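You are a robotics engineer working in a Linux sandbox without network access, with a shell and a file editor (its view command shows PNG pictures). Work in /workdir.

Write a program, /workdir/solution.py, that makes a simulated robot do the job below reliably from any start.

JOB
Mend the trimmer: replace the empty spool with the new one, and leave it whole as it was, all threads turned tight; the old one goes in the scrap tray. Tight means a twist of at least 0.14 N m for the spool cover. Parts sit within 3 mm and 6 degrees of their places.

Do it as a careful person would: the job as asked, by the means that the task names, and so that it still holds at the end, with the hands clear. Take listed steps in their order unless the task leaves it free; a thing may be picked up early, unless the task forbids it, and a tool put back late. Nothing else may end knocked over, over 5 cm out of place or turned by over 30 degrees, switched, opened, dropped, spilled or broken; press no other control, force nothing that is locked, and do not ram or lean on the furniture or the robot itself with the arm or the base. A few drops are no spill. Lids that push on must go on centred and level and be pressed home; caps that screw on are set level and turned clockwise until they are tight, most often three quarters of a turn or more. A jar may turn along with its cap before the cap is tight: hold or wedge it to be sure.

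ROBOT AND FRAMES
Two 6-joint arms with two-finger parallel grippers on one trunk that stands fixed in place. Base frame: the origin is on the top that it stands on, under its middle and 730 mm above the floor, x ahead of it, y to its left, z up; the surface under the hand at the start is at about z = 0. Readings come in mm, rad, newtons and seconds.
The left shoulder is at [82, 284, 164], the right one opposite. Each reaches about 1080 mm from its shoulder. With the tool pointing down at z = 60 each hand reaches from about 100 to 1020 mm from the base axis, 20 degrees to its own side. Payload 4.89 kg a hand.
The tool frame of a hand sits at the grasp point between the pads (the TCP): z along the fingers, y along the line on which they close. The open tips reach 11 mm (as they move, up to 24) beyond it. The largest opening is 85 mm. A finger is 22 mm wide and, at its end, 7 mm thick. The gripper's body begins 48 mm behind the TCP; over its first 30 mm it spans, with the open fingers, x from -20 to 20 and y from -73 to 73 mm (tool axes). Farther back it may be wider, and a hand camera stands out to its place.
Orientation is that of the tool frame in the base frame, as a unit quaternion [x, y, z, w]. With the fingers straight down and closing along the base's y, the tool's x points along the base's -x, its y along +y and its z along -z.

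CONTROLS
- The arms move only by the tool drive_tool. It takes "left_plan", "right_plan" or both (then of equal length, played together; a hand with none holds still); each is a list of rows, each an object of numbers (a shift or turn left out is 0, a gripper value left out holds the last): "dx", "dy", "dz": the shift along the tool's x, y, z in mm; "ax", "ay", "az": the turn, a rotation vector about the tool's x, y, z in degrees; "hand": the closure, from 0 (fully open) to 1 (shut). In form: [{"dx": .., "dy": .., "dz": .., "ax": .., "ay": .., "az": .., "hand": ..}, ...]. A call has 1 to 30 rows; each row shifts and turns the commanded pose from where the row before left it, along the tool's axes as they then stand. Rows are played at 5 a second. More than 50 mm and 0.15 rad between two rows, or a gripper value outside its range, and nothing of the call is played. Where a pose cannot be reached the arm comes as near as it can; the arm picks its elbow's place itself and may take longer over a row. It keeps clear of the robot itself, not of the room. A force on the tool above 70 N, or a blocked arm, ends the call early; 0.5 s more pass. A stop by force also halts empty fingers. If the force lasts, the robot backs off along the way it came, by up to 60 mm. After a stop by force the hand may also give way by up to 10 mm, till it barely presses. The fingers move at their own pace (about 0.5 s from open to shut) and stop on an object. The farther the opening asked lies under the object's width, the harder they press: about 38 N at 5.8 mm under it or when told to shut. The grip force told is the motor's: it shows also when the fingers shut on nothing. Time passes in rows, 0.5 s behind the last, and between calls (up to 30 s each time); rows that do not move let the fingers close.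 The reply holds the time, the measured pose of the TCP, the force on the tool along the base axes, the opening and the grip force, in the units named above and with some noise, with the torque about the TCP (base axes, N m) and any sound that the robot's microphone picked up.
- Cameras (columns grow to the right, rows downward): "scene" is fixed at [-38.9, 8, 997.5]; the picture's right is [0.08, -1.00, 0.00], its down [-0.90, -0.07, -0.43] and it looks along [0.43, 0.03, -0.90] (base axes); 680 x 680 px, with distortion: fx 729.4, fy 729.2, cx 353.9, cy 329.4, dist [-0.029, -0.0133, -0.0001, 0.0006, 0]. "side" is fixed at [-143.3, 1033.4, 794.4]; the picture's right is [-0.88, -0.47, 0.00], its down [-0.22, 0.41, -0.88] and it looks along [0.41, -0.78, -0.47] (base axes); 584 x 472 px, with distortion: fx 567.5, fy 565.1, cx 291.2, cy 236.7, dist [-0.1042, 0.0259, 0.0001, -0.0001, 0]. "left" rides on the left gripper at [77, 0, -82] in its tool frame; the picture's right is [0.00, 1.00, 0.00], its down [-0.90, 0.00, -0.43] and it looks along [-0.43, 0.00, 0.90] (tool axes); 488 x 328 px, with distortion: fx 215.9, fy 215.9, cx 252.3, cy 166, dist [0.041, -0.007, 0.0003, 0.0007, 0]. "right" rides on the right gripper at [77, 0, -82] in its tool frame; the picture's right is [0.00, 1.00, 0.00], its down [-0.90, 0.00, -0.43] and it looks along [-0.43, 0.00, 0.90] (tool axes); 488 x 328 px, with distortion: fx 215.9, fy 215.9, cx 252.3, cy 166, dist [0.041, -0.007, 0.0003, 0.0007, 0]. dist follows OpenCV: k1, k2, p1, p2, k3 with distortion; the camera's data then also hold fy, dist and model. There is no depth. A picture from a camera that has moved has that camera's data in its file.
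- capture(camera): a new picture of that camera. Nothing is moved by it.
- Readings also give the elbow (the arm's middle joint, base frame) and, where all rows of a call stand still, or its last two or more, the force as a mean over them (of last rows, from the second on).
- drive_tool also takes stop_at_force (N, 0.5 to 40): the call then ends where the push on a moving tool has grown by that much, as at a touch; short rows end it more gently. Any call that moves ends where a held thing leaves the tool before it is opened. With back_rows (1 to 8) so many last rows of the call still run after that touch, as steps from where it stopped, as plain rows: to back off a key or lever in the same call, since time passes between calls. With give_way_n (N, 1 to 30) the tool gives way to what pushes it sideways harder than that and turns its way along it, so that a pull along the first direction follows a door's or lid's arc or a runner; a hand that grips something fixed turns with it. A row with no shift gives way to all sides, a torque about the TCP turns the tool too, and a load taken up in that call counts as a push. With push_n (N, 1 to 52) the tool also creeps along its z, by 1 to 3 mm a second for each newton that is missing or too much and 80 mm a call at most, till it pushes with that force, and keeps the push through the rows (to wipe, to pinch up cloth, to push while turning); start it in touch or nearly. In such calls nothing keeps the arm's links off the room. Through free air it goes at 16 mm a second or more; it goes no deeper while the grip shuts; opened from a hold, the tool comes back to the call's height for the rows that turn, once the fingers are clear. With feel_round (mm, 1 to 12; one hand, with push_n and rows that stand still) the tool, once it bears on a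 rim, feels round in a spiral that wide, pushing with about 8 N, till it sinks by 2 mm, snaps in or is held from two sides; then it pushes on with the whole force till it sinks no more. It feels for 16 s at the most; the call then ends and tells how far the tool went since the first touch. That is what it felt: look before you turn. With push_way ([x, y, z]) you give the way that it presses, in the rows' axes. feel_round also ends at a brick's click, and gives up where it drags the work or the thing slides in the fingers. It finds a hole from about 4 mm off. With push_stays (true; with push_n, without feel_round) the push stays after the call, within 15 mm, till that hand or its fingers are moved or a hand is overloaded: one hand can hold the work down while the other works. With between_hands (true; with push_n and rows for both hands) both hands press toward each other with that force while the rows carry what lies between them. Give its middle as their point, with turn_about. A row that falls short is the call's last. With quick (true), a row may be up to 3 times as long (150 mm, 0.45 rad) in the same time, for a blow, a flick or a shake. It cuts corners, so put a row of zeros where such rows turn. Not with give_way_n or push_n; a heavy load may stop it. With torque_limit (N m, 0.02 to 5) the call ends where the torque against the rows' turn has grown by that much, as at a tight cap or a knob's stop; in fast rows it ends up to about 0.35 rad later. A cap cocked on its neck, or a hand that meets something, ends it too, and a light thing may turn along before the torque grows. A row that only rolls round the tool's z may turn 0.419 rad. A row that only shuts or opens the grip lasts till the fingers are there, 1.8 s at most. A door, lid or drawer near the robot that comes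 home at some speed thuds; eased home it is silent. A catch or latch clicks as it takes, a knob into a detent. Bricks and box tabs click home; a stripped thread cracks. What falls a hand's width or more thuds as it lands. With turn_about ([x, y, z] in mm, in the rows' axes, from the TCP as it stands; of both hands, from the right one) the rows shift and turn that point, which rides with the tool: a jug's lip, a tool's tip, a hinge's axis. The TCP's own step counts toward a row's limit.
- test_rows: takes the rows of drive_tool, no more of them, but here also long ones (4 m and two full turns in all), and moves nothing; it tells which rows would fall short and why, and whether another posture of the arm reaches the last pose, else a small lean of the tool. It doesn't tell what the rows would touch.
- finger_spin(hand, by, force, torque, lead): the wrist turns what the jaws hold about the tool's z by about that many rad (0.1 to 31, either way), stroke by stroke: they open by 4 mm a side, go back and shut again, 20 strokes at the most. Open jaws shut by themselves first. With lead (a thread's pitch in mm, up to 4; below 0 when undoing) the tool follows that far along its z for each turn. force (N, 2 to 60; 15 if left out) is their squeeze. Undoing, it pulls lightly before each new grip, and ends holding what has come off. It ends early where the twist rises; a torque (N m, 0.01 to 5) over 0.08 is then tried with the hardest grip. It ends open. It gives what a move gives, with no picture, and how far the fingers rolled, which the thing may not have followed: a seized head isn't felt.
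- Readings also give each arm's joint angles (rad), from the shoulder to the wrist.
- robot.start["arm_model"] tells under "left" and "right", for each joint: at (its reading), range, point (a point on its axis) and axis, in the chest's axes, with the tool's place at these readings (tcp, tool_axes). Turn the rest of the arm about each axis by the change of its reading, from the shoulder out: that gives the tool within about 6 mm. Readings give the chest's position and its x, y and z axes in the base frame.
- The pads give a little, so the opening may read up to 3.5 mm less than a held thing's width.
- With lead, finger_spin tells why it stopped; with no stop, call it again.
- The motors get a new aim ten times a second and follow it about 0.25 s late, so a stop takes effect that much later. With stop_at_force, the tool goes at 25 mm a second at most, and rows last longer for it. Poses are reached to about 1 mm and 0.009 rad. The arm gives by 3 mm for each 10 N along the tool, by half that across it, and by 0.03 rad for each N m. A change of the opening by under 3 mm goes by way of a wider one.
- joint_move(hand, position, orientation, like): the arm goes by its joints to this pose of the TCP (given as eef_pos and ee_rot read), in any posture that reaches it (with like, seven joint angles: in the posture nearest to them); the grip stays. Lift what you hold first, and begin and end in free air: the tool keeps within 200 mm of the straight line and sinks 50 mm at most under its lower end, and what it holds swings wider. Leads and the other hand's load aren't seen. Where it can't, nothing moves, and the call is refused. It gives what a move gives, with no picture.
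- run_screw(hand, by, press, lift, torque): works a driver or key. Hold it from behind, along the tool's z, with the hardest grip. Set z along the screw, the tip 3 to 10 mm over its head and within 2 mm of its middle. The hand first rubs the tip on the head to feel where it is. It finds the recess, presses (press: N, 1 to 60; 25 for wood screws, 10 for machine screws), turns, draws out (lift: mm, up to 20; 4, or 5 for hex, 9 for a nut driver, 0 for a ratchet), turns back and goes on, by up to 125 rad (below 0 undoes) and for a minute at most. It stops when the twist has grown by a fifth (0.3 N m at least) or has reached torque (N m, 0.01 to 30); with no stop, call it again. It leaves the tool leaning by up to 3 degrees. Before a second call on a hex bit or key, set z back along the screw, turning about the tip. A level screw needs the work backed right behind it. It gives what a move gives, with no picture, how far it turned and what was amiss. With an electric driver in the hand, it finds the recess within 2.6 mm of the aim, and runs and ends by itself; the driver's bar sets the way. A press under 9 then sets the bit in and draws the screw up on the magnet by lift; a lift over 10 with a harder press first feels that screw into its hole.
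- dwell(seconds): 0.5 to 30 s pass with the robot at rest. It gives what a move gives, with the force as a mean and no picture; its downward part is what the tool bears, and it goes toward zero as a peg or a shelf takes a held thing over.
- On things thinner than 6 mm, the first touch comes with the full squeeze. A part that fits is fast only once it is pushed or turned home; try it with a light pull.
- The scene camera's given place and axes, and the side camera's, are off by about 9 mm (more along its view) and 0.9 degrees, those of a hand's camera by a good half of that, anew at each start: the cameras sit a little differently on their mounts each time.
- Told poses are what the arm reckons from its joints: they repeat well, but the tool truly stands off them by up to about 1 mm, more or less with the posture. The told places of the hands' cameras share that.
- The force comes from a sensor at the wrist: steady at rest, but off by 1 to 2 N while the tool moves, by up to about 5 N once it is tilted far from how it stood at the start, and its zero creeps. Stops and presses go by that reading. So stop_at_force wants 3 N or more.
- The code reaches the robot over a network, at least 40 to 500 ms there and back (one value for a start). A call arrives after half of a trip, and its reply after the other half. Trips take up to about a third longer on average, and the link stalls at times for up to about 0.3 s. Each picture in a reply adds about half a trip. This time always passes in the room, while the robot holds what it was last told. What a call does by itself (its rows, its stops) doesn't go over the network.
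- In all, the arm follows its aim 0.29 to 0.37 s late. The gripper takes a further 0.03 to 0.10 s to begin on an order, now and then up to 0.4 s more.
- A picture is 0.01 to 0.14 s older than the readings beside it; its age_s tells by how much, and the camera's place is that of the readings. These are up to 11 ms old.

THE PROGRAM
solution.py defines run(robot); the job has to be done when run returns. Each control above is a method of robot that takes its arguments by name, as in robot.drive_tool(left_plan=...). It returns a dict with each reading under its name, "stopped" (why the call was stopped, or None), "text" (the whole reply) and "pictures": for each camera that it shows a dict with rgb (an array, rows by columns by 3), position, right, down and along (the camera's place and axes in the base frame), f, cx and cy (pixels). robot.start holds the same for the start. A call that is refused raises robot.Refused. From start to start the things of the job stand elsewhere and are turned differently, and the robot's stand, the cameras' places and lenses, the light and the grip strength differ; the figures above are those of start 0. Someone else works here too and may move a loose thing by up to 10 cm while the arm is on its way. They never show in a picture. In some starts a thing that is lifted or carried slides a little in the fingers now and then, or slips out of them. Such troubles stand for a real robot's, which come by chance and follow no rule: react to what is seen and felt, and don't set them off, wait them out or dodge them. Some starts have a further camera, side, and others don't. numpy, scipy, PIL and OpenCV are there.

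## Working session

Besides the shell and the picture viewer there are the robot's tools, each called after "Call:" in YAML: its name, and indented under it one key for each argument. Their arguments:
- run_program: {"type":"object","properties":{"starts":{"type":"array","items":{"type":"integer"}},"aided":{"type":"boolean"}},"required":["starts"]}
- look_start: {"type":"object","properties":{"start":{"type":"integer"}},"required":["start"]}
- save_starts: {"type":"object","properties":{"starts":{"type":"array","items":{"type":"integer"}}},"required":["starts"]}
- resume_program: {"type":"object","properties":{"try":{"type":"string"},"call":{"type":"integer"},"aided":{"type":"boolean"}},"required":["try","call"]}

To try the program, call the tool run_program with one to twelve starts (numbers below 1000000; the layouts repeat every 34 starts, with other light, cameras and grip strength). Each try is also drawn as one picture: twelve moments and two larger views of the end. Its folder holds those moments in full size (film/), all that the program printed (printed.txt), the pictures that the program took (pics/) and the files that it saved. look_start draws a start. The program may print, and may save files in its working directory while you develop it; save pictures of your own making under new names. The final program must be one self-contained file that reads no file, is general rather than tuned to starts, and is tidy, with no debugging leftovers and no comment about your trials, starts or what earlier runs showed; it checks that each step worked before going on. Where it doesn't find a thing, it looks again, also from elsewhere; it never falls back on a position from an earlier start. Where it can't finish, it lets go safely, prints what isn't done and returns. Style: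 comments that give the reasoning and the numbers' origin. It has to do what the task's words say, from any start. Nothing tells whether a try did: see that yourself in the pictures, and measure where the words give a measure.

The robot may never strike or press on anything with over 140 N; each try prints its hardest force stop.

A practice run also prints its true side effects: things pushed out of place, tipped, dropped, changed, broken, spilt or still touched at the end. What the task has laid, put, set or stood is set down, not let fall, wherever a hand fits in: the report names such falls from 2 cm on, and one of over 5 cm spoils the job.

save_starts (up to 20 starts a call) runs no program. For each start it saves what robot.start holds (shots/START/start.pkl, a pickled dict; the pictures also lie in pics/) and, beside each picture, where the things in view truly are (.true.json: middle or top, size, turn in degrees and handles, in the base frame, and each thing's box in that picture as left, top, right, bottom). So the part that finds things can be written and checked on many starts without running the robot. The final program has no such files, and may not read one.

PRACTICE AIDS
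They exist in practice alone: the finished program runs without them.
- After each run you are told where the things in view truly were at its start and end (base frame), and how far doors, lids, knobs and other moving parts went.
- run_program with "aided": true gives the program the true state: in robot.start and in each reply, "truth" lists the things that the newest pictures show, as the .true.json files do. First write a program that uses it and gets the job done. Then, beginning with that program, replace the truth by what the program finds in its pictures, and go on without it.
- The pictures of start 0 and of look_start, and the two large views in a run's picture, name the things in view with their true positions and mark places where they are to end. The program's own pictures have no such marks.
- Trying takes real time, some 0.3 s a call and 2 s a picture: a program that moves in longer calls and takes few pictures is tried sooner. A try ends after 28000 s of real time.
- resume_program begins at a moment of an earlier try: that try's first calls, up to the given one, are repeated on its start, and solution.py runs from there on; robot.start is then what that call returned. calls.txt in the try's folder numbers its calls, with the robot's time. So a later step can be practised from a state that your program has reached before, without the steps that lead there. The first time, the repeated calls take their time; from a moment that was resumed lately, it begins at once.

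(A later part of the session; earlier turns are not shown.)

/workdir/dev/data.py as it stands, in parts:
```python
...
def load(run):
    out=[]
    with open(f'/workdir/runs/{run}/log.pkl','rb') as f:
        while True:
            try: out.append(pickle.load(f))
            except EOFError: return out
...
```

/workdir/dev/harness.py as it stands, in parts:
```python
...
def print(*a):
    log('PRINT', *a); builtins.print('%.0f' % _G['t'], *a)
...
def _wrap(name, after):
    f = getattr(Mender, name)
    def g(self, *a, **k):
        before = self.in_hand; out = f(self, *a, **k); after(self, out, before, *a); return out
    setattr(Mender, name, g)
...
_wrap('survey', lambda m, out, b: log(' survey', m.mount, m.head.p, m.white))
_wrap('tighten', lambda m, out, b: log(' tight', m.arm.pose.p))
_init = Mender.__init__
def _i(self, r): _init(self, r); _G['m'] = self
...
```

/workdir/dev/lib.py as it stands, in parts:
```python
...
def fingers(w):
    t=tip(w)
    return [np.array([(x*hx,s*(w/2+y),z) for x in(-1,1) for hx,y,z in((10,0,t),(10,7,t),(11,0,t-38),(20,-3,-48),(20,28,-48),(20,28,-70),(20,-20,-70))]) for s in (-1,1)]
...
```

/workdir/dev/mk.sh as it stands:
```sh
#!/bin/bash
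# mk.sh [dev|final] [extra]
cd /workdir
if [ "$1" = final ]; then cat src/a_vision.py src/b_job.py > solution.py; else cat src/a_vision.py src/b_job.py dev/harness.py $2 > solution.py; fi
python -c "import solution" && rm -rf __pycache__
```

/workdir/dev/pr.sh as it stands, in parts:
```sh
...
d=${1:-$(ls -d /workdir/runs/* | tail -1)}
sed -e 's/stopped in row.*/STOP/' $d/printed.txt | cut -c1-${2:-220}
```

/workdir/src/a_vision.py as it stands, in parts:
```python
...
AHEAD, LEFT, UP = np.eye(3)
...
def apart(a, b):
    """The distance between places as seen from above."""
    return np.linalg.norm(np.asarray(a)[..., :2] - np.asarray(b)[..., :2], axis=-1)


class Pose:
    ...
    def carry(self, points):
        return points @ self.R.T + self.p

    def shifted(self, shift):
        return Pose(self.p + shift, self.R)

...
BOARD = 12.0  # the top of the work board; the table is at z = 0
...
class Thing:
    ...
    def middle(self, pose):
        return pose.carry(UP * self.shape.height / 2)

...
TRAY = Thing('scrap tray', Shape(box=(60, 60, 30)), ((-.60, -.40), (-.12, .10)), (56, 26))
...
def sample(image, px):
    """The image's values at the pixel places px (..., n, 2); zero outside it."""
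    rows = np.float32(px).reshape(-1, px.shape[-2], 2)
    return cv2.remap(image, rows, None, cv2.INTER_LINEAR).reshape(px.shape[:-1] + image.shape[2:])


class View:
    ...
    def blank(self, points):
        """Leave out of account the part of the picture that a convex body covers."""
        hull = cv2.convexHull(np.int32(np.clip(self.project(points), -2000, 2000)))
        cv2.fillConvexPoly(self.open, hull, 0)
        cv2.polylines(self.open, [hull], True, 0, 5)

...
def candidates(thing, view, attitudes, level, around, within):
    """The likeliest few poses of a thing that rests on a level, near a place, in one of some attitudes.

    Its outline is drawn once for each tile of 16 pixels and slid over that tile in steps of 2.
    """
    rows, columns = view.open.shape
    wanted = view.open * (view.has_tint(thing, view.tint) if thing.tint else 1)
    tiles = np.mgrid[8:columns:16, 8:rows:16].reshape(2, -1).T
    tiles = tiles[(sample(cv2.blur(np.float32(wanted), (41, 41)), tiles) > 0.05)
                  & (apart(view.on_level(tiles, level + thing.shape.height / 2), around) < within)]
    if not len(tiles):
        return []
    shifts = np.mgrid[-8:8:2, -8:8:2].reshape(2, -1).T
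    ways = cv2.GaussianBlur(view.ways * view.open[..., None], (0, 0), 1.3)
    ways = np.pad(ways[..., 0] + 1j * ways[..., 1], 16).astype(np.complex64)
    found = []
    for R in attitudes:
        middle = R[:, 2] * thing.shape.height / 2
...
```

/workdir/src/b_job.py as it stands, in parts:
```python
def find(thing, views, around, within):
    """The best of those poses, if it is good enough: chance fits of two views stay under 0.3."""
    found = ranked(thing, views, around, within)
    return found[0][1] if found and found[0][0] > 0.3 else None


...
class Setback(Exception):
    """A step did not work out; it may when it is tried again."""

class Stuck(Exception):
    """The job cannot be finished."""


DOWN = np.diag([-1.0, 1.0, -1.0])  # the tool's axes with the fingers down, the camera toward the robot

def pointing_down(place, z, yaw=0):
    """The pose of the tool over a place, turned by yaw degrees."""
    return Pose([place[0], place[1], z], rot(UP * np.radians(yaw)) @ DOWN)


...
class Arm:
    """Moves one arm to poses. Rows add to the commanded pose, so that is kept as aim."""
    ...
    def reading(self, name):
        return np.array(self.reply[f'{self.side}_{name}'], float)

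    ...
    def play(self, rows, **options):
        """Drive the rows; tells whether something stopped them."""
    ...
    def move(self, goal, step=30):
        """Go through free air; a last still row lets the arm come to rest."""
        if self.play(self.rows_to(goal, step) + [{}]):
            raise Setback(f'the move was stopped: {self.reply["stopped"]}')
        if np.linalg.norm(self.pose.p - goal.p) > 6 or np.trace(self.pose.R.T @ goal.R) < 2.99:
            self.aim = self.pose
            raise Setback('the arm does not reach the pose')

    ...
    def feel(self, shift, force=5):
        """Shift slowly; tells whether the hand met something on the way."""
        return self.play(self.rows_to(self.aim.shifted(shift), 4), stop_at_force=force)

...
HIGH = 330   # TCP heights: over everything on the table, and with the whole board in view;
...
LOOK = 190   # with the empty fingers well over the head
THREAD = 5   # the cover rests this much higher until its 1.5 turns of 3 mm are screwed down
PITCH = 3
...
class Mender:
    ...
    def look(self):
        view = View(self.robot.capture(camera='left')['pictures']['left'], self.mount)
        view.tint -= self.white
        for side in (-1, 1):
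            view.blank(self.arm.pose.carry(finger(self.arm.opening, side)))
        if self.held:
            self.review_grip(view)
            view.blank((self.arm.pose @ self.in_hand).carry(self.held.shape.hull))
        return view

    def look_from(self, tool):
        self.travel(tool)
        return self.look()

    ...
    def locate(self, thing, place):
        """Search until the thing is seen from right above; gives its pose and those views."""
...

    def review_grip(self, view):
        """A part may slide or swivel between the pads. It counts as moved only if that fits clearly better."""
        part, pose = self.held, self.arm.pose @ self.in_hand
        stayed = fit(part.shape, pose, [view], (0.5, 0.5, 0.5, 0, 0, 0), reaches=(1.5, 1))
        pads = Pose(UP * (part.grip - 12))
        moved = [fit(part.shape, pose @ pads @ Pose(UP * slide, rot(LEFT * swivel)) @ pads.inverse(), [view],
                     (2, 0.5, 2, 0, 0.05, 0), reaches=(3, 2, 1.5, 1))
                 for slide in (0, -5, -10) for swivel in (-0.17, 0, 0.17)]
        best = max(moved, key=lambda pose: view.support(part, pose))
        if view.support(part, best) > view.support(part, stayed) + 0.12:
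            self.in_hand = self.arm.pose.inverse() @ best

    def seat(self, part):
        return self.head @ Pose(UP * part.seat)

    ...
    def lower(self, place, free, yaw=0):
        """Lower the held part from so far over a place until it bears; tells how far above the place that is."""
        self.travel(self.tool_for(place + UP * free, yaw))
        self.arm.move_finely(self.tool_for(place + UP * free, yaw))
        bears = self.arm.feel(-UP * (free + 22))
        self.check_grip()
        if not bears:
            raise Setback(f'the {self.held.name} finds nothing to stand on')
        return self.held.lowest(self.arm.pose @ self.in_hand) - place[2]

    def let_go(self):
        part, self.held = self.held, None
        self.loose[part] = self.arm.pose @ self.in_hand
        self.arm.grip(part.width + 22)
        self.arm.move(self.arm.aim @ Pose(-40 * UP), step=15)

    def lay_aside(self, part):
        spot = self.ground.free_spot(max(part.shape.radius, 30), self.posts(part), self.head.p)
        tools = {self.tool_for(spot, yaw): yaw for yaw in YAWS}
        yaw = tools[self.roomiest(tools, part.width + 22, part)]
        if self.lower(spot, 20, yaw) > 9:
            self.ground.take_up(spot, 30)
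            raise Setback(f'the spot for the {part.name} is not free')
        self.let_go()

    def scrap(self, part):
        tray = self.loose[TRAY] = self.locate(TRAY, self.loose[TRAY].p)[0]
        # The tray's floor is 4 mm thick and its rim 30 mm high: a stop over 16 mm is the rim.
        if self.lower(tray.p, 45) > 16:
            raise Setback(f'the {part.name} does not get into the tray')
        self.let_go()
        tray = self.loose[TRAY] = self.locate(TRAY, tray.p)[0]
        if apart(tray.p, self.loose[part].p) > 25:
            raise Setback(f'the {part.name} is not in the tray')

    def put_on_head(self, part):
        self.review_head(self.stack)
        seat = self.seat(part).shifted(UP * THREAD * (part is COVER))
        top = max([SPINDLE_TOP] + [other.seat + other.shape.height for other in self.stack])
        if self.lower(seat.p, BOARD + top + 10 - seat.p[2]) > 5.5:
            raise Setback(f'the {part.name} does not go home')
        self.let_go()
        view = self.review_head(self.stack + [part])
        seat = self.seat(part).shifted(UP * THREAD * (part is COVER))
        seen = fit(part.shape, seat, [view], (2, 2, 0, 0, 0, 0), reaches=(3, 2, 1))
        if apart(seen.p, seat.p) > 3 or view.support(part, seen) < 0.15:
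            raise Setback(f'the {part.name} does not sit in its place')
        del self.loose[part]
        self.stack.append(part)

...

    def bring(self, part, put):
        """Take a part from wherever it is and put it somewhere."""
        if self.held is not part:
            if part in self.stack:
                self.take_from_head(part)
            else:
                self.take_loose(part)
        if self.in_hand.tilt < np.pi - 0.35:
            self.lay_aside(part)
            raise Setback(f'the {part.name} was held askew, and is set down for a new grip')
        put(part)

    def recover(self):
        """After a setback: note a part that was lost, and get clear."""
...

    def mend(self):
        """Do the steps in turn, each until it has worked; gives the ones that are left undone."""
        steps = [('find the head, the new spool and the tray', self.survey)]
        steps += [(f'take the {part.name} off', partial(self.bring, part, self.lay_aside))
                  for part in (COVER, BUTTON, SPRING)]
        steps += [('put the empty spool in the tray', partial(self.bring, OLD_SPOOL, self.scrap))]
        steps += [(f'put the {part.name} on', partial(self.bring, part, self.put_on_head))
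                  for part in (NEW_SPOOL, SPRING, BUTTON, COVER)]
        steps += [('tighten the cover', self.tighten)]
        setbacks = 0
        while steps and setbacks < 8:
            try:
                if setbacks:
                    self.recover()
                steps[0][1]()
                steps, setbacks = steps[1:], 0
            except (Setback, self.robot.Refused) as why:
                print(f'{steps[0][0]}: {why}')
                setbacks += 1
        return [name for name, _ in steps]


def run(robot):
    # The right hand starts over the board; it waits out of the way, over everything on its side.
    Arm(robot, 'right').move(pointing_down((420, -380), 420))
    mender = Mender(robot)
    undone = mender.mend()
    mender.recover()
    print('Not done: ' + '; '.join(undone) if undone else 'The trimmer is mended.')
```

View /workdir/view/a.png

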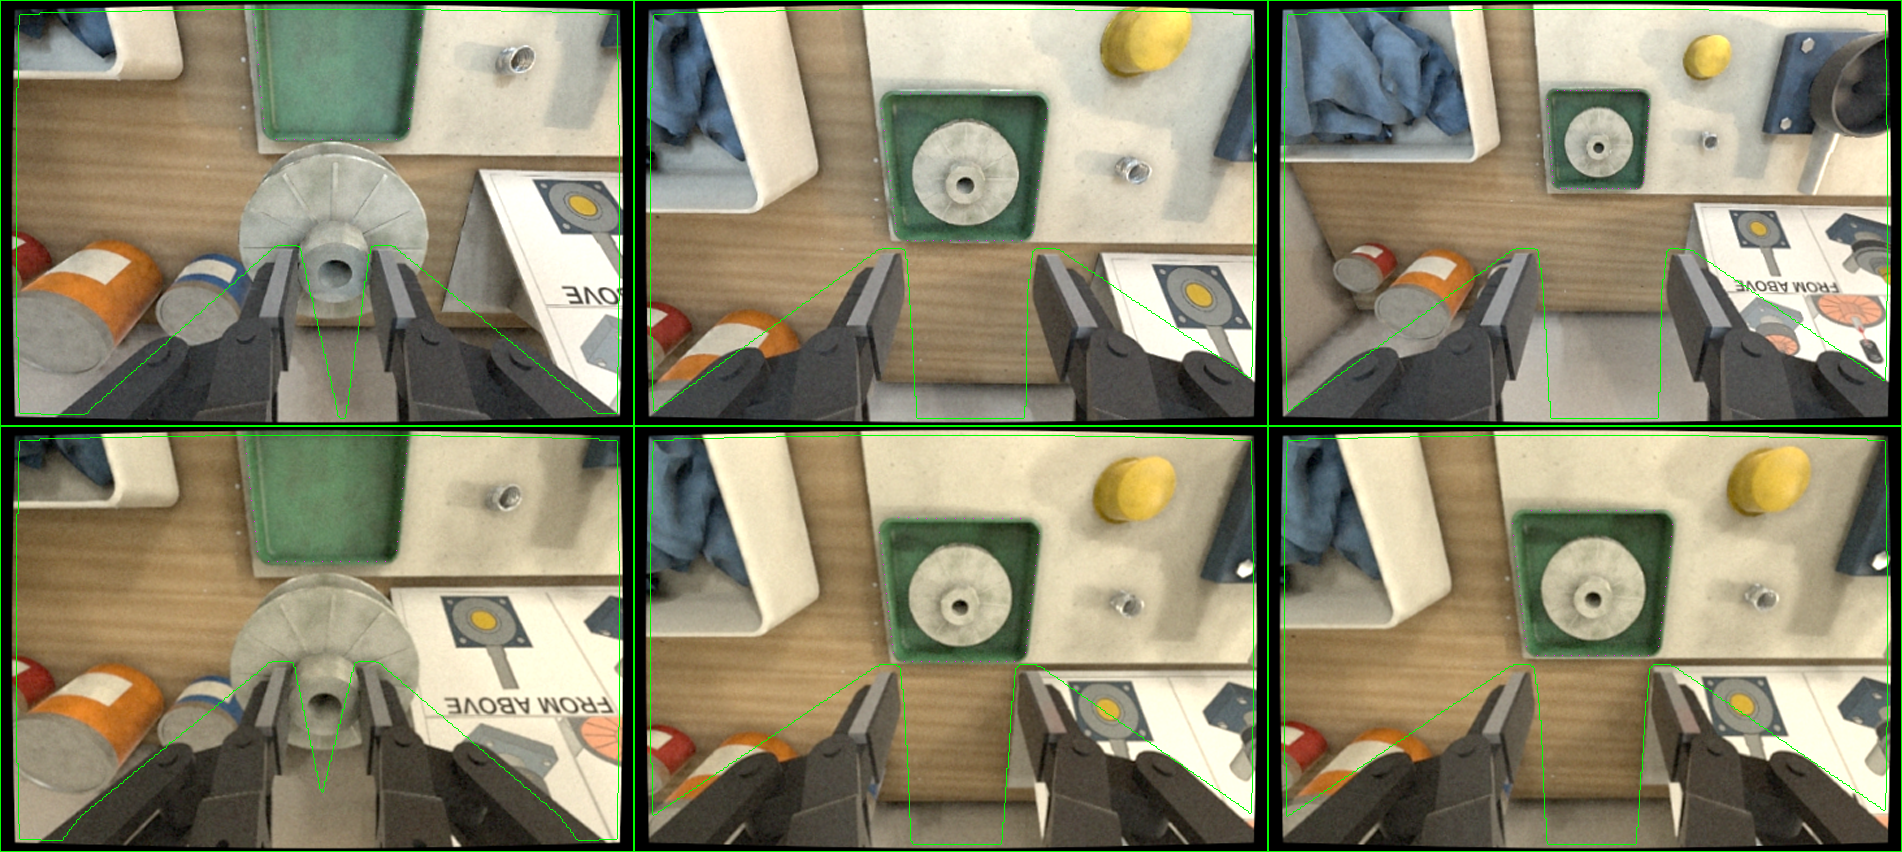

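```bash
cd /workdir; python -c "
import cv2,numpy as np
a=cv2.imread('start0/pics/000_scene.png'); b=cv2.imread('start0/pics/000_side.png')
b=cv2.resize(b,None,fx=680/b.shape[0],fy=680/b.shape[0])
cv2.imwrite('view/a.png',np.hstack([a,b]))"; python - <<'EOF'
import json,glob,collections
import numpy as np
d=collections.defaultdict(list)
for s in range(34):
    t=json.load(open(glob.glob(f'/workdir/shots/{s}/pics/*scene.true.json')[0]))
    t=t if isinstance(t,list) else t.get('things',t)
    print(s,' '.join('%s%s'%(x['name'][:9],[int(v) for v in x['centre'][:2]]) for x in t if 'centre' in x and x['name'] in('new spool','scrap tray','bump button'))) if s<34 else 0
print([ (x['name'],x.get('centre'),x.get('size')) for x in t])
EOF
```

```text
0 new spool[290, -59] bump butt[360, 130] scrap tra[425, -145]
1 new spool[217, 49] bump butt[360, 130] scrap tra[425, -145]
2 new spool[206, 55] bump butt[360, 130] scrap tra[425, -145]
3 new spool[253, -25] bump butt[360, 180] scrap tra[425, -95]
4 new spool[215, 32] bump butt[360, 180] scrap tra[375, 21]
5 new spool[203, 8] bump butt[360, 180] scrap tra[425, -95]
6 new spool[210, 58] bump butt[360, 130]
7 new spool[264, -17] bump butt[360, 130] scrap tra[425, -145]
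8 new spool[363, 0] bump butt[360, 130] scrap tra[425, -145]
9 new spool[262, 32] bump butt[360, 180] scrap tra[425, -95]
10 new spool[274, -42] bump butt[360, 130] scrap tra[425, -145]
11 new spool[208, -81] bump butt[360, 80] scrap tra[425, -195]
12 new spool[407, 55] bump butt[360, 180] scrap tra[425, -95]
13 new spool[382, -56] bump butt[360, 80] scrap tra[425, -195]
14 new spool[238, 72] bump butt[360, 180] scrap tra[425, -95]
15 new spool[235, 15] bump butt[360, 80] scrap tra[425, -195]
16 new spool[214, 125] bump butt[360, 180] scrap tra[425, -95]
17 new spool[218, -17] bump butt[360, 130] scrap tra[425, -145]
18 new spool[234, 18] bump butt[360, 130] scrap tra[425, -145]
19 new spool[239, 26] bump butt[360, 130] scrap tra[425, -145]
20 new spool[234, -108] bump butt[360, 80] scrap tra[425, -195]
21 new spool[197, -129] bump butt[360, 30] scrap tra[367, -130]
22 new spool[219, 8] bump butt[360, 130] scrap tra[425, -145]
23 new spool[273, 9] bump butt[360, 130] scrap tra[425, -145]
24 new spool[209, -57] bump butt[360, 130] scrap tra[425, -145]
25 new spool[231, -23] bump butt[360, 130] scrap tra[425, -145]
26 new spool[210, 39] bump butt[360, 130] scrap tra[425, -145]
27 new spool[277, -70] bump butt[360, 130] scrap tra[425, -145]
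28 new spool[258, 4] bump butt[360, 180] scrap tra[425, -95]
29 new spool[283, -149] bump butt[360, 80] scrap tra[425, -195]
30 new spool[351, 6] bump butt[360, 130] scrap tra[425, -145]
31 new spool[276, -89] bump butt[360, 80] scrap tra[425, -195]
32 new spool[264, 32] bump butt[360, 180] scrap tra[425, -95]
33 new spool[229, 85] bump butt[360, 130] scrap tra[425, -145]
[('new spool', [229.0, 85.0, 35.0], [85.0, 85.0, 46.0]), ('bump button', [360.0, 130.0, 129.0], [48.0, 48.0, 38.0]), ('spool cover', [360.0, 130.0, 107.0], [103.0, 103.0, 32.0]), ('scrap tray', None, [112.0, 112.0]), ('leaflet', [625.0, 187.0, 133.0], [420.0, 193.0, 265.0]), ('scrap tray', [425.0, -145.0, 27.0], [125.0, 125.0, 30.0]), ('trimmer head', [395.0, 130.0, 72.0], [120.0, 180.0, 120.0])]
```

View /workdir/view/a.png

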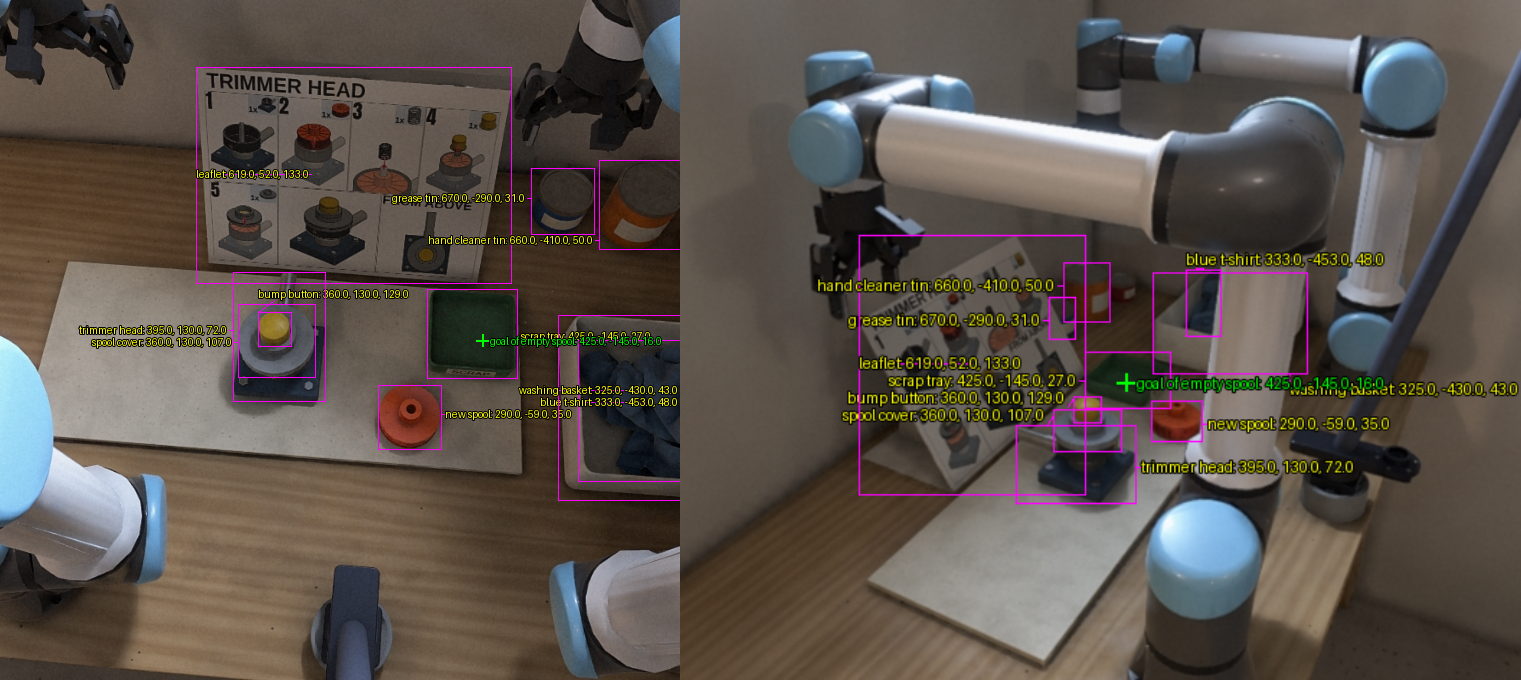

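```bash
cd /workdir; cp src/a_vision.py dev/a_vision_v1.py; cp src/b_job.py dev/b_job_v1.py
python - <<'EOF'
import re
p='src/a_vision.py'; s=open(p).read()
s=s.replace('''    tiles = tiles[(sample(cv2.blur(np.float32(wanted), (41, 41)), tiles) > 0.05)
''','''    window = int(20 + 2 * thing.shape.radius * view.f / (view.camera.p[2] - level))
    tiles = tiles[(sample(cv2.blur(np.float32(wanted), (window, window)), tiles) > 0.05)
''')
open(p,'w').write(s)

p='src/b_job.py'; s=open(p).read()
s=s.replace('''class Stuck(Exception):
    """The job cannot be finished."""


''','')
s=s.replace('''            self.review_grip(view)
            view.blank((self.arm.pose @ self.in_hand).carry(self.held.shape.hull))
''','''            hull = (self.arm.pose @ self.in_hand).carry(self.held.shape.hull)
            view.blank(np.vstack([hull, hull - UP * SLIDE]))
''')
a=s.index('    def review_grip'); b=s.index('    def seat(')
s=s[:a]+s[b:]
s=s.replace('''THREAD = 5 ''','''SLIDE = 16   # a part that slides farther than this between the pads drops out
THREAD = 5 ''')
s=s.replace('''        bears = self.arm.feel(-UP * (free + 22))''','''        bears = self.arm.feel(-UP * (free + 15))''')
s=s.replace('''        if self.lower(spot, 20, yaw) > 9:
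''','''        if self.lower(spot, 50, yaw) > SLIDE + 3:
''')
s=s.replace('''        # The tray's floor is 4 mm thick and its rim 30 mm high: a stop over 16 mm is the rim.
        if self.lower(tray.p, 45) > 16:
            raise Setback(f'the {part.name} does not get into the tray')
        self.let_go()
        tray = self.loose[TRAY] = self.locate(TRAY, tray.p)[0]
        if apart(tray.p, self.loose[part].p) > 25:
            raise Setback(f'the {part.name} is not in the tray')
''','''        # The tray's floor is 4 mm thick and its rim 30 mm high.
        if self.lower(tray.p, 35 + SLIDE) > 7 + SLIDE:
            raise Setback(f'the {part.name} does not get into the tray')
        self.let_go()
        self.loose[TRAY], views = self.locate(TRAY, tray.p)
        pose = find(part, views, self.loose[TRAY].p, 60)
        # Inside its 112 mm the 85 mm spool is at most 19 mm from the middle.
        if not pose or apart(pose.p, self.loose[TRAY].p) > 22:
            raise Setback(f'the {part.name} is not in the tray')
        self.loose[part] = pose
''')
s=s.replace('''        if self.lower(seat.p, BOARD + top + 10 - seat.p[2]) > 5.5:
            raise Setback(f'the {part.name} does not go home')
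''','''        if self.lower(seat.p, BOARD + top + SLIDE - seat.p[2]) > 5.5:
            # It has caught on something, or it has slid in the fingers. A new grip mends both.
            self.lay_aside(part)
            raise Setback(f'the {part.name} does not go home, and is set down for a new grip')
''')
a=s.index('    def mend(self)')
s=s[:a]+'''    def withdraw(self):
        """End with empty hands, high over the table."""
        for _ in range(3):
            try:
                self.recover()
                if self.held:
                    self.lay_aside(self.held)
                return self.arm.move(self.arm.aim.shifted(UP * (HIGH - self.arm.aim.p[2])))
            except (Setback, self.robot.Refused) as why:
                print(f'withdraw: {why}')

'''+s[a:]
s=s.replace("    mender.recover()\n","    mender.withdraw()\n")
s=s.replace('''    # The right hand starts over the board; it waits out of the way, over everything on its side.
    Arm(robot, 'right').move(pointing_down((420, -380), 420))
''','')
s=s.replace('''        steps = [('find the head, the new spool and the tray', self.survey)]
''','''        steps = [('move the right hand out of the way', self.make_way),
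                 ('find the head, the new spool and the tray', self.survey)]
''')
s=s.replace('''    def bring(self''','''    def make_way(self):
        """The right hand starts over the board; it waits high over its own side of the table."""
        right = Arm(self.robot, 'right')
        right.play([{}])
        right.aim = right.pose
        right.move(pointing_down((420, -380), 420))

    def bring(self''')
open(p,'w').write(s)

p='dev/harness.py'; s=open(p).read()
s=re.sub(r"_wrap\('review_grip'.*\n","",s)
s=s.replace("_wrap('tighten'","_wrap('withdraw', lambda m, out, b: _final(m))\n_wrap('tighten'")
s=s.replace("_init = Mender","""def _final(m):
    if not m.head: return
    m.look_from(pointing_down(m.head.p + 70 * LEFT, LOOK)); m.look_from(pointing_down(m.head.p, LOOK))
_init = Mender""")
open(p,'w').write(s)
EOF
dev/mk.sh dev
```

```text
(no output)
```

Call:
run_program:
  starts: [24,25,26,27]
  aided: true

```text
start 24: the program ran to its end; ended at 534 s after 289 calls; force stops 0; side effects: none; picture: runs/016_start24/film.png
truly, at the start (base frame, mm): new spool middle [209.0, -57.0, 32.0], turned -94.0 degrees; bump button middle [360.0, 130.0, 129.0], turned -90.0 degrees; spool cover middle [360.0, 130.0, 107.0], turned -90.0 degrees; scrap tray top [425.0, -145.0, 16.0], turned 90.0 degrees; leaflet middle [620.0, 210.0, 133.0], turned -91.0 degrees; scrap tray middle [425.0, -145.0, 27.0], turned -90.0 degrees; trimmer head middle [395.0, 130.0, 72.0], turned -90.0 degrees
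truly, at the end (base frame, mm): new spool middle [359.0, 131.0, 93.0], turned -95.0 degrees; bump button middle [359.0, 131.0, 129.0], turned -90.0 degrees; spool cover middle [359.0, 130.0, 107.0], turned -91.0 degrees; empty spool middle [427.0, -145.0, 39.0], turned -90.0 degrees; scrap tray top [425.0, -145.0, 16.0], turned 90.0 degrees; trimmer head middle [394.0, 130.0, 72.0], turned -90.0 degrees; cream work board middle [365.0, 130.0, 6.0], turned -90.0 degrees; leaflet middle [620.0, 210.0, 133.0], turned -91.0 degrees; scrap tray middle [425.0, -145.0, 27.0], turned -90.0 degrees; blue t-shirt middle [333.0, -453.0, 48.0], its own corners (two of the hem, then the upper outer ends) [[427.0, -444.0, 8.0], [323.0, -472.0, 6.0], [414.0, -324.0, 16.0], [402.0, -512.0, 5.0]], the middle of its top edge [223.0, -420.0, 9.0], 12% lying open; washing basket middle [325.0, -430.0, 43.0], turned -90.0 degrees; hand cleaner tin middle [660.0, -410.0, 50.0], turned -90.0 degrees
534 The trimmer is mended.

start 25: the program ran to its end; ended at 532 s after 313 calls; force stops 0; side effects: none; picture: runs/016_start25/film.png
truly, at the start (base frame, mm): new spool middle [231.0, -23.0, 35.0], turned -18.0 degrees; bump button middle [360.0, 130.0, 129.0], turned -90.0 degrees; spool cover middle [360.0, 130.0, 107.0], turned -90.0 degrees; scrap tray top [425.0, -145.0, 16.0], turned 90.0 degrees; scrap tray middle [425.0, -145.0, 27.0], turned -90.0 degrees; grease tin middle [670.0, -290.0, 31.0], turned -90.0 degrees; leaflet middle [615.0, 130.0, 133.0], turned -90.0 degrees; hand cleaner tin middle [660.0, -410.0, 50.0], turned -90.0 degrees; trimmer head middle [395.0, 130.0, 72.0], turned -90.0 degrees
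truly, at the end (base frame, mm): new spool middle [359.0, 131.0, 93.0], turned -24.0 degrees; bump button middle [360.0, 131.0, 129.0], turned -98.0 degrees; spool cover middle [359.0, 130.0, 107.0], turned -85.0 degrees; empty spool middle [426.0, -145.0, 39.0], turned -95.0 degrees; scrap tray top [425.0, -145.0, 16.0], turned 90.0 degrees; trimmer head middle [394.0, 130.0, 72.0], turned -90.0 degrees; cream work board middle [365.0, 130.0, 6.0], turned -90.0 degrees; leaflet middle [615.0, 130.0, 133.0], turned -90.0 degrees; scrap tray middle [425.0, -145.0, 27.0], turned -90.0 degrees; blue t-shirt middle [333.0, -453.0, 48.0], its own corners (two of the hem, then the upper outer ends) [[427.0, -444.0, 8.0], [323.0, -472.0, 6.0], [414.0, -324.0, 16.0], [402.0, -512.0, 5.0]], the middle of its top edge [223.0, -420.0, 9.0], 12% lying open; washing basket middle [325.0, -430.0, 43.0], turned -90.0 degrees; hand cleaner tin middle [660.0, -410.0, 50.0], turned -90.0 degrees
399 put the cover on: the cover does not go home, and is set down for a new grip
532 The trimmer is mended.

start 26: the program ran to its end; ended at 507 s after 275 calls; force stops 0; side effects: none; picture: runs/016_start26/film.png
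truly, at the start (base frame, mm): new spool middle [210.0, 39.0, 32.0], turned 125.0 degrees; bump button middle [360.0, 130.0, 129.0], turned -90.0 degrees; spool cover middle [360.0, 130.0, 107.0], turned -90.0 degrees; scrap tray top [425.0, -145.0, 16.0], turned 90.0 degrees; leaflet middle [624.0, 118.0, 133.0], turned -89.0 degrees; scrap tray middle [425.0, -145.0, 27.0], turned -90.0 degrees
truly, at the end (base frame, mm): new spool middle [360.0, 130.0, 93.0], turned 126.0 degrees; bump button middle [359.0, 129.0, 129.0], turned -90.0 degrees; spool cover middle [359.0, 130.0, 107.0], turned -87.0 degrees; empty spool middle [425.0, -145.0, 39.0], turned -84.0 degrees; scrap tray top [425.0, -145.0, 16.0], turned 90.0 degrees; trimmer head middle [394.0, 130.0, 72.0], turned -90.0 degrees; cream work board middle [365.0, 130.0, 6.0], turned -90.0 degrees; leaflet middle [624.0, 118.0, 133.0], turned -89.0 degrees; scrap tray middle [425.0, -145.0, 27.0], turned -90.0 degrees; blue t-shirt middle [333.0, -452.0, 48.0], its own corners (two of the hem, then the upper outer ends) [[427.0, -444.0, 8.0], [323.0, -471.0, 6.0], [414.0, -323.0, 16.0], [402.0, -512.0, 5.0]], the middle of its top edge [223.0, -420.0, 9.0], 12% lying open; washing basket middle [325.0, -430.0, 43.0], turned -90.0 degrees; hand cleaner tin middle [660.0, -410.0, 50.0], turned -90.0 degrees
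506 The trimmer is mended.

start 27: the program ran to its end; ended at 497 s after 276 calls; force stops 0; side effects: none; picture: runs/016_start27/film.png
truly, at the start (base frame, mm): new spool middle [277.0, -70.0, 35.0], turned -85.0 degrees; bump button middle [360.0, 130.0, 129.0], turned -90.0 degrees; spool cover middle [360.0, 130.0, 107.0], turned -90.0 degrees; scrap tray top [425.0, -145.0, 16.0], turned 90.0 degrees; scrap tray middle [425.0, -145.0, 27.0], turned -90.0 degrees; grease tin middle [670.0, -290.0, 31.0], turned -90.0 degrees; leaflet middle [620.0, 103.0, 133.0], turned -91.0 degrees; hand cleaner tin middle [660.0, -410.0, 50.0], turned -90.0 degrees; trimmer head middle [395.0, 130.0, 72.0], turned -90.0 degrees
truly, at the end (base frame, mm): new spool middle [360.0, 130.0, 93.0], turned -85.0 degrees; bump button middle [360.0, 130.0, 129.0], turned -90.0 degrees; spool cover middle [360.0, 130.0, 107.0], turned -91.0 degrees; empty spool middle [425.0, -146.0, 39.0], turned -90.0 degrees; scrap tray top [425.0, -145.0, 16.0], turned 90.0 degrees; trimmer head middle [395.0, 130.0, 72.0], turned -90.0 degrees; cream work board middle [365.0, 130.0, 6.0], turned -90.0 degrees; leaflet middle [620.0, 103.0, 133.0], turned -91.0 degrees; scrap tray middle [425.0, -145.0, 27.0], turned -90.0 degrees; blue t-shirt middle [333.0, -453.0, 48.0], its own corners (two of the hem, then the upper outer ends) [[427.0, -444.0, 8.0], [323.0, -472.0, 6.0], [414.0, -324.0, 16.0], [402.0, -512.0, 5.0]], the middle of its top edge [223.0, -420.0, 9.0], 12% lying open; washing basket middle [325.0, -430.0, 43.0], turned -90.0 degrees; hand cleaner tin middle [660.0, -410.0, 50.0], turned -90.0 degrees
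496 The trimmer is mended.
```

```bash
cd /workdir; sed -n '/ranked button 2/,$p' runs/016_start25/out.txt | cut -c1-190 | sed 's/stopped in row/row/; s/(left hand): the force on the tool changed by as muc.//'; tail -32 runs/016_start25/calls.txt | cut -c1-150
```

```text
 312.6 c174 p30  ranked button 2 w 150 0.69 err [ 0.14  1.72 -0.36] tilt 4/0 at [345.0, -15.0, 31.0] other [0.] 0.4s
 316.8 c177 p31  ranked button 3 w 35 0.72 err [ 0.64  1.22 -0.23] tilt 0/0 at [345.0, -15.0, 31.0] other [0.] 0.3s
 328.7 c187 p32   support take_loose button 0.60 err [ 0.6   1.08 -0.23] tilt 0/0 at [345.0, -15.0, 31.0]
 330.4 c188 p32  closed button 40.0 [ 0.5  -0.   33.32] F [ 0.3 -0.4  0.3] yaw 0
 335.8 c191 p33   support review_head head 0.61 err [-0.13  1.45  0.  ]
 343.6 c196 p33   stop drive_tool row 12 [361.5, 131.8, 148.2] [0.2, -0.3, 1.1] [0.03, -0.01, 0.01] 39.6
 343.6 c196 p33  lower button [359.87 131.45 110.  ] above 4.8 off [1.27 0.42] ()
 347.6 c200 p34   support review_head head 0.70 err [0.29 1.22 0.  ]
 347.6 c200 p34   support put_on_head button 0.57 err [0.45 0.45 0.  ] tilt 0/0 at [360.0, 131.0, 129.0]
 351.9 c204 p36  ranked cover 2 w 150 0.58 err [ 0.07  1.24 -0.16] tilt 0/0 at [336.0, 310.0, 28.0] other [0.] 0.6s
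 356.3 c207 p37  ranked cover 3 w 35 0.62 err [ 0.08  1.12 -0.23] tilt 0/0 at [336.0, 310.0, 28.0] other [0.09] 0.4s
 364.1 c213 p38   support take_loose cover 0.61 err [-0.27  0.99 -0.23] tilt 0/0 at [336.0, 310.0, 28.0]
 365.7 c214 p38  closed cover 55.9 [-0.14 -0.   34.03] F [-0.3 -0.8  0.7] yaw 0
 372.8 c217 p39   support review_head head 0.55 err [1.31 1.15 0.  ]
 381.5 c222 p39   stop drive_tool row 15 [361.4, 130.6, 146.4] [-0.7, -0.1, 1.3] [0.01, -0.04, 0.01] 55.9
 381.5 c222 p39  lower cover [361.31 131.15  96.  ] above 16.3 off [ 0.36 -0.48] ()
 396.0 c230 p39   stop drive_tool row 16 [335.4, 311.1, 44.3] [-0.6, 0.0, 0.7] [0.05, -0.14, -0.01] 55.5
 396.0 c230 p39  lower cover [335.52 310.97  12.  ] above -2.0 off [0.3  0.06] (0,)
 398.9 c232 p39 PRINT put the cover on: the cover does not go home, and is set down for a new grip
 408.0 c239 p41  ranked cover 2 w 150 0.59 err [ 0.58  0.62 -0.21] tilt 0/0 at [335.0, 311.0, 28.0] other [0.] 0.6s
 412.4 c242 p42  ranked cover 3 w 35 0.62 err [ 0.54  0.54 -0.4 ] tilt 0/0 at [335.0, 311.0, 28.0] other [0.11] 0.4s
 423.3 c251 p43   support take_loose cover 0.62 err [ 0.75  0.5  -0.4 ] tilt 0/0 at [335.0, 311.0, 28.0]
 425.1 c252 p43  closed cover 55.5 [-0.04 -0.   34.41] F [-0.5  0.   0.9] yaw -0
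 430.9 c255 p44   support review_head head 0.58 err [1.54 1.44 0.  ]
 439.9 c260 p44   stop drive_tool row 18 [361.5, 131.4, 133.3] [0.3, -0.7, 0.9] [0.1, 0.03, 0.01] 55.5
 439.9 c260 p44  lower cover [361.54 131.44  96.  ] above 2.9 off [-0.   -0.04] ()
 443.9 c264 p45   support review_head head 0.52 err [0.03 1.55 0.  ]
 443.9 c264 p45   support put_on_head cover 0.60 err [-0.03  1.27  0.  ] tilt 0/0 at [360.0, 130.0, 112.0]
 445.1 c266 p46   support review_head head 0.52 err [-0.13  1.12  0.  ]
 466.7 c281 p46  closed cover 55.1 [-0.67 -0.   38.5 ] F [-0.1  0.   0.4] yaw 110
 486.7 c289 p46  closed cover 55.9 [-0.36 -0.   35.3 ] F [-0.3  0.   0.8] yaw 110
 503.6 c294 p46  closed cover 55.5 [-0.06 -0.   33.  ] F [-0.3 -0.1  1. ] yaw 110
 506.8 c295 p46   stop drive_tool row 14 (left hand): the torque grew by the amount asked; th [359.6, 130.8, 123.2] [-0.1, -0.1, 1.1] [0.02, -0.09, -0.17] 55.5
 521.6 c305 p46  tight [359.6 130.8 123. ]
 532.4 c313 p48 PRINT The trimmer is mended.
 532.4 c313 p48 cpu 10
282 472.7 s drive_tool
283 474.2 s drive_tool
284 480.8 s drive_tool
285 481.9 s drive_tool
286 483.0 s drive_tool
287 484.0 s drive_tool
288 485.3 s drive_tool
289 486.7 s drive_tool
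290 492.8 s drive_tool
291 494.2 s drive_tool
292 500.9 s drive_tool
293 502.1 s drive_tool
294 503.6 s drive_tool
295 506.8 s drive_tool
296 508.3 s drive_tool
297 509.7 s drive_tool
298 511.2 s drive_tool
299 512.6 s drive_tool
300 514.1 s drive_tool
301 515.6 s drive_tool
302 517.0 s drive_tool
303 518.5 s drive_tool
304 519.9 s drive_tool
305 521.6 s drive_tool
306 522.6 s drive_tool
307 523.9 s drive_tool
308 526.1 s drive_tool
309 527.8 s drive_tool
310 530.9 s drive_tool
311 530.9 s capture
312 532.4 s drive_tool
313 532.5 s capture
```

View /workdir/runs/016_start25/film.png

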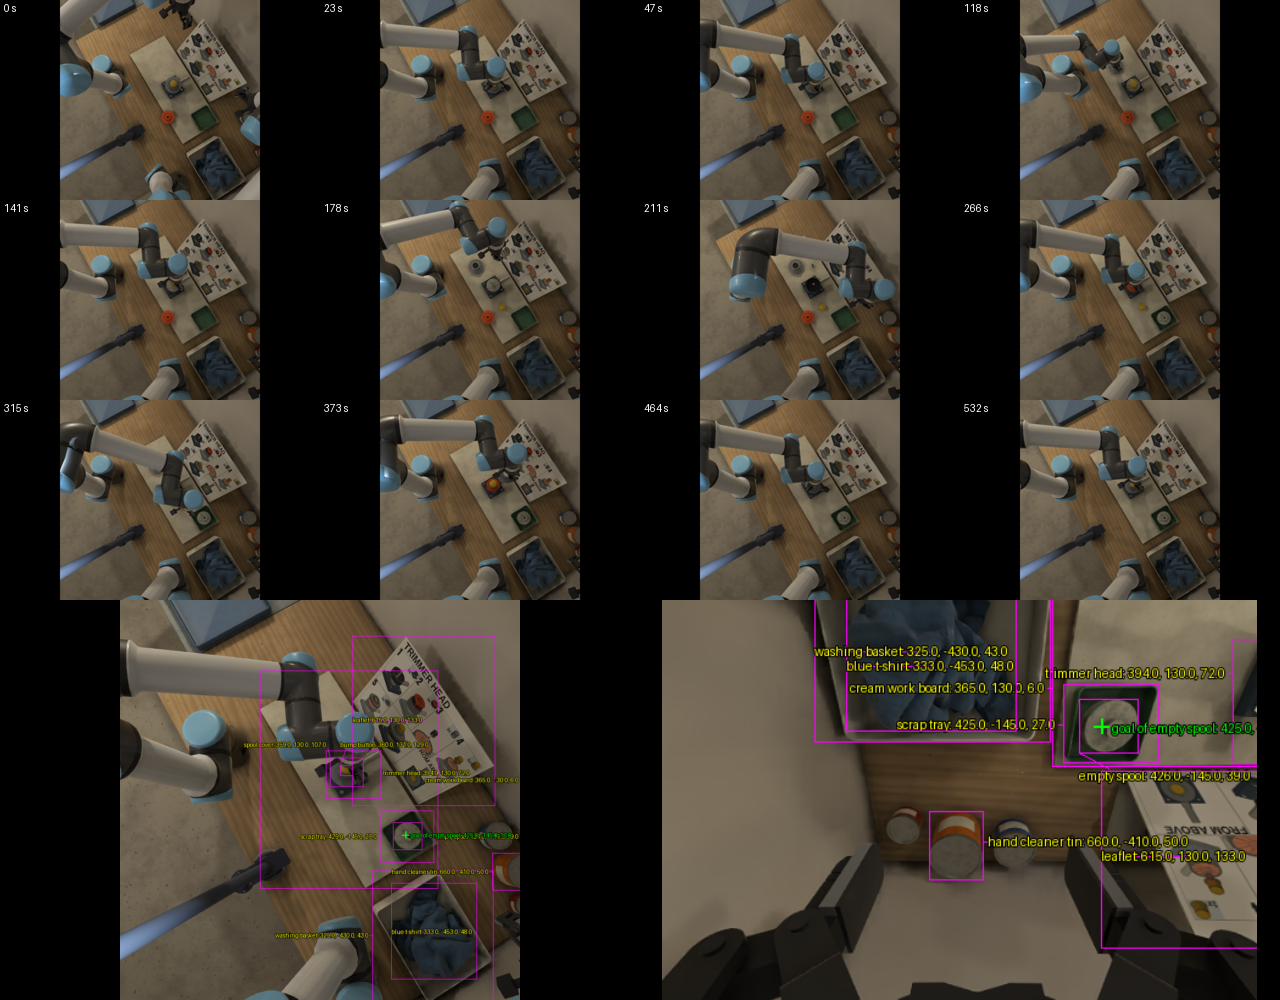

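```bash
cd /workdir; cat > dev/x1.py <<'EOF'

def run(robot):
    a = Arm(robot, 'left')
    builtins.print(a.pose.p)
    a.play([{}] * 5, push_n=8, feel_round=3)
    builtins.print(a.reply['text'])
    a.play([{}] * 3)
    builtins.print(a.pose.p, a.reading('ft_force'), a.opening)
    r = robot.capture(camera='left')
    builtins.print([(t['name'], t['centre'], t['tilt']) for t in r['truth'] if 'centre' in t])
EOF
dev/mk.sh dev dev/x1.py
```

```text
(no output)
```

Call:
resume_program:
  try: "016_start25"
  call: 222
  aided: true

```text
start 25: the program crashed; ended at 389 s after 3 calls; force stops 0; side effects: head cover is still touched; picture: runs/017_start25/film.png
truly, at the start (base frame, mm): new spool middle [231.0, -23.0, 35.0], turned -18.0 degrees; bump button middle [360.0, 130.0, 129.0], turned -90.0 degrees; spool cover middle [360.0, 130.0, 107.0], turned -90.0 degrees; scrap tray top [425.0, -145.0, 16.0], turned 90.0 degrees; scrap tray middle [425.0, -145.0, 27.0], turned -90.0 degrees; grease tin middle [670.0, -290.0, 31.0], turned -90.0 degrees; leaflet middle [615.0, 130.0, 133.0], turned -90.0 degrees; hand cleaner tin middle [660.0, -410.0, 50.0], turned -90.0 degrees; trimmer head middle [395.0, 130.0, 72.0], turned -90.0 degrees
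truly, at the end (base frame, mm): new spool middle [360.0, 131.0, 93.0], turned -24.0 degrees; bump button middle [359.0, 132.0, 129.0], turned -97.0 degrees; spool cover middle [359.0, 133.0, 116.0], turned 90.0 degrees; empty spool middle [426.0, -145.0, 39.0], turned -95.0 degrees; scrap tray top [425.0, -145.0, 16.0], turned 90.0 degrees; trimmer head middle [395.0, 130.0, 72.0], turned -90.0 degrees; cream work board middle [365.0, 130.0, 6.0], turned -90.0 degrees; leaflet middle [615.0, 130.0, 133.0], turned -90.0 degrees; scrap tray middle [425.0, -145.0, 27.0], turned -90.0 degrees; blue t-shirt middle [333.0, -453.0, 48.0], its own corners (two of the hem, then the upper outer ends) [[427.0, -444.0, 8.0], [323.0, -472.0, 6.0], [414.0, -324.0, 16.0], [402.0, -512.0, 5.0]], the middle of its top edge [223.0, -420.0, 9.0], 12% lying open; washing basket middle [325.0, -430.0, 43.0], turned -90.0 degrees; hand cleaner tin middle [660.0, -410.0, 50.0], turned -90.0 degrees
[361.5 130.7 146.4]
time: 387.6
left_eef_pos: [359.2, 133.5, 133.2]
left_ee_rot: [0.002, 1.0, -0.006, 0.001]
left_ft_force: [-0.7, -1.0, 2.0]
left_mean force: [-1.73, 0.53, 6.42]
left_torque: [0.06, -0.07, 0.02]
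left_gripper_width: 55.9
left_grasp_force: 41.4
left_joint angles: [0.428, -0.094, 0.0, 2.238, 2.152, 1.56, 0.424]
left_elbow: [21.1, 430.0, 587.0]
right_eef_pos: [419.6, -380.0, 420.2]
right_ee_rot: [0.0, 1.0, 0.0, 0.0]
right_ft_force: [0.7, 0.9, 0.3]
right_mean force: [0.35, 0.66, 0.56]
right_torque: [-0.14, 0.1, 0.01]
right_gripper_width: 85.1
right_grasp_force: 0.1
right_joint angles: [-0.269, -0.344, 0.0, 1.662, 1.318, 1.571, -0.269]
right_elbow: [-77.1, -375.0, 564.0]
left joints allow a turn about the tool's z of: [3.491, -2.618]
the left tool went since the first touch: [-1.7, 2.7, -12.8]
chest position: [0.1, -0.1, 164.0]
chest axes: [[1.0, 0.0, 0.0], [0.0, 1.0, 0.0], [0.0, 0.0, 1.0]]
stopped in row 5 (left hand): it sank and bears again, or is held from two sides; the commanded pose is now the measured one
[359.2 133.4 133.3] [-0.4 -0.7  0.9] 55.9
Traceback (most recent call last):
  File "solution.py", line 997, in run
    builtins.print([(t['name'], t['centre'], t['tilt']) for t in r['truth'] if 'centre' in t])
                                             ~^^^^^^^^
KeyError: 'tilt'
```

Call:
resume_program:
  try: "016_start25"
  call: 196
  aided: true

```text
start 25: the program crashed; ended at 354 s after 3 calls; force stops 0; side effects: head button is still touched; picture: runs/018_start25/film.png
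truly, at the start (base frame, mm): new spool middle [231.0, -23.0, 35.0], turned -18.0 degrees; bump button middle [360.0, 130.0, 129.0], turned -90.0 degrees; spool cover middle [360.0, 130.0, 107.0], turned -90.0 degrees; scrap tray top [425.0, -145.0, 16.0], turned 90.0 degrees; scrap tray middle [425.0, -145.0, 27.0], turned -90.0 degrees; grease tin middle [670.0, -290.0, 31.0], turned -90.0 degrees; leaflet middle [615.0, 130.0, 133.0], turned -90.0 degrees; hand cleaner tin middle [660.0, -410.0, 50.0], turned -90.0 degrees; trimmer head middle [395.0, 130.0, 72.0], turned -90.0 degrees
truly, at the end (base frame, mm): new spool middle [361.0, 130.0, 93.0], turned -23.0 degrees; bump button middle [362.0, 130.0, 129.0], turned -96.0 degrees; spool cover middle [336.0, 310.0, 28.0], turned 90.0 degrees; empty spool middle [426.0, -145.0, 39.0], turned -95.0 degrees; scrap tray top [425.0, -145.0, 16.0], turned 90.0 degrees; trimmer head middle [395.0, 130.0, 72.0], turned -90.0 degrees; cream work board middle [365.0, 130.0, 6.0], turned -90.0 degrees; leaflet middle [615.0, 130.0, 133.0], turned -90.0 degrees; scrap tray middle [425.0, -145.0, 27.0], turned -90.0 degrees; blue t-shirt middle [333.0, -453.0, 48.0], its own corners (two of the hem, then the upper outer ends) [[427.0, -444.0, 8.0], [323.0, -472.0, 6.0], [414.0, -324.0, 16.0], [402.0, -512.0, 5.0]], the middle of its top edge [223.0, -420.0, 9.0], 12% lying open; washing basket middle [325.0, -430.0, 43.0], turned -90.0 degrees; hand cleaner tin middle [660.0, -410.0, 50.0], turned -90.0 degrees
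[361.5 132.  148.3]
time: 352.2
left_eef_pos: [362.9, 130.8, 142.6]
left_ee_rot: [0.0, 1.0, 0.002, -0.003]
left_ft_force: [-0.7, -0.4, 1.7]
left_mean force: [-1.31, -0.48, 7.66]
left_torque: [0.03, -0.04, 0.0]
left_gripper_width: 39.6
left_grasp_force: 40.7
left_joint angles: [0.436, -0.087, 0.0, 2.199, 2.105, 1.573, 0.436]
left_elbow: [24.1, 429.0, 587.0]
right_eef_pos: [419.6, -380.1, 420.2]
right_ee_rot: [0.0, 1.0, 0.0, 0.0]
right_ft_force: [0.3, 0.4, 0.4]
right_mean force: [0.44, 0.62, 0.43]
right_torque: [-0.07, 0.04, -0.01]
right_gripper_width: 85.1
right_grasp_force: 0.1
right_joint angles: [-0.269, -0.344, 0.0, 1.662, 1.318, 1.571, -0.269]
right_elbow: [-77.1, -375.0, 564.0]
left joints allow a turn about the tool's z of: [3.491, -2.618]
the left tool went since the first touch: [2.2, -0.4, 0.1]
chest position: [0.1, -0.1, 164.0]
chest axes: [[1.0, 0.0, 0.0], [0.0, 1.0, 0.0], [0.0, 0.0, 1.0]]
stopped in row 5 (left hand): it sank and bears again, or is held from two sides; the commanded pose is now the measured one
[362.9 130.8 142.6] [-0.7 -0.3  0.9] 39.6
Traceback (most recent call last):
  File "solution.py", line 997, in run
    builtins.print([(t['name'], t['centre'], t['tilt']) for t in r['truth'] if 'centre' in t])
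                                             ~^^^^^^^^
KeyError: 'tilt'
```

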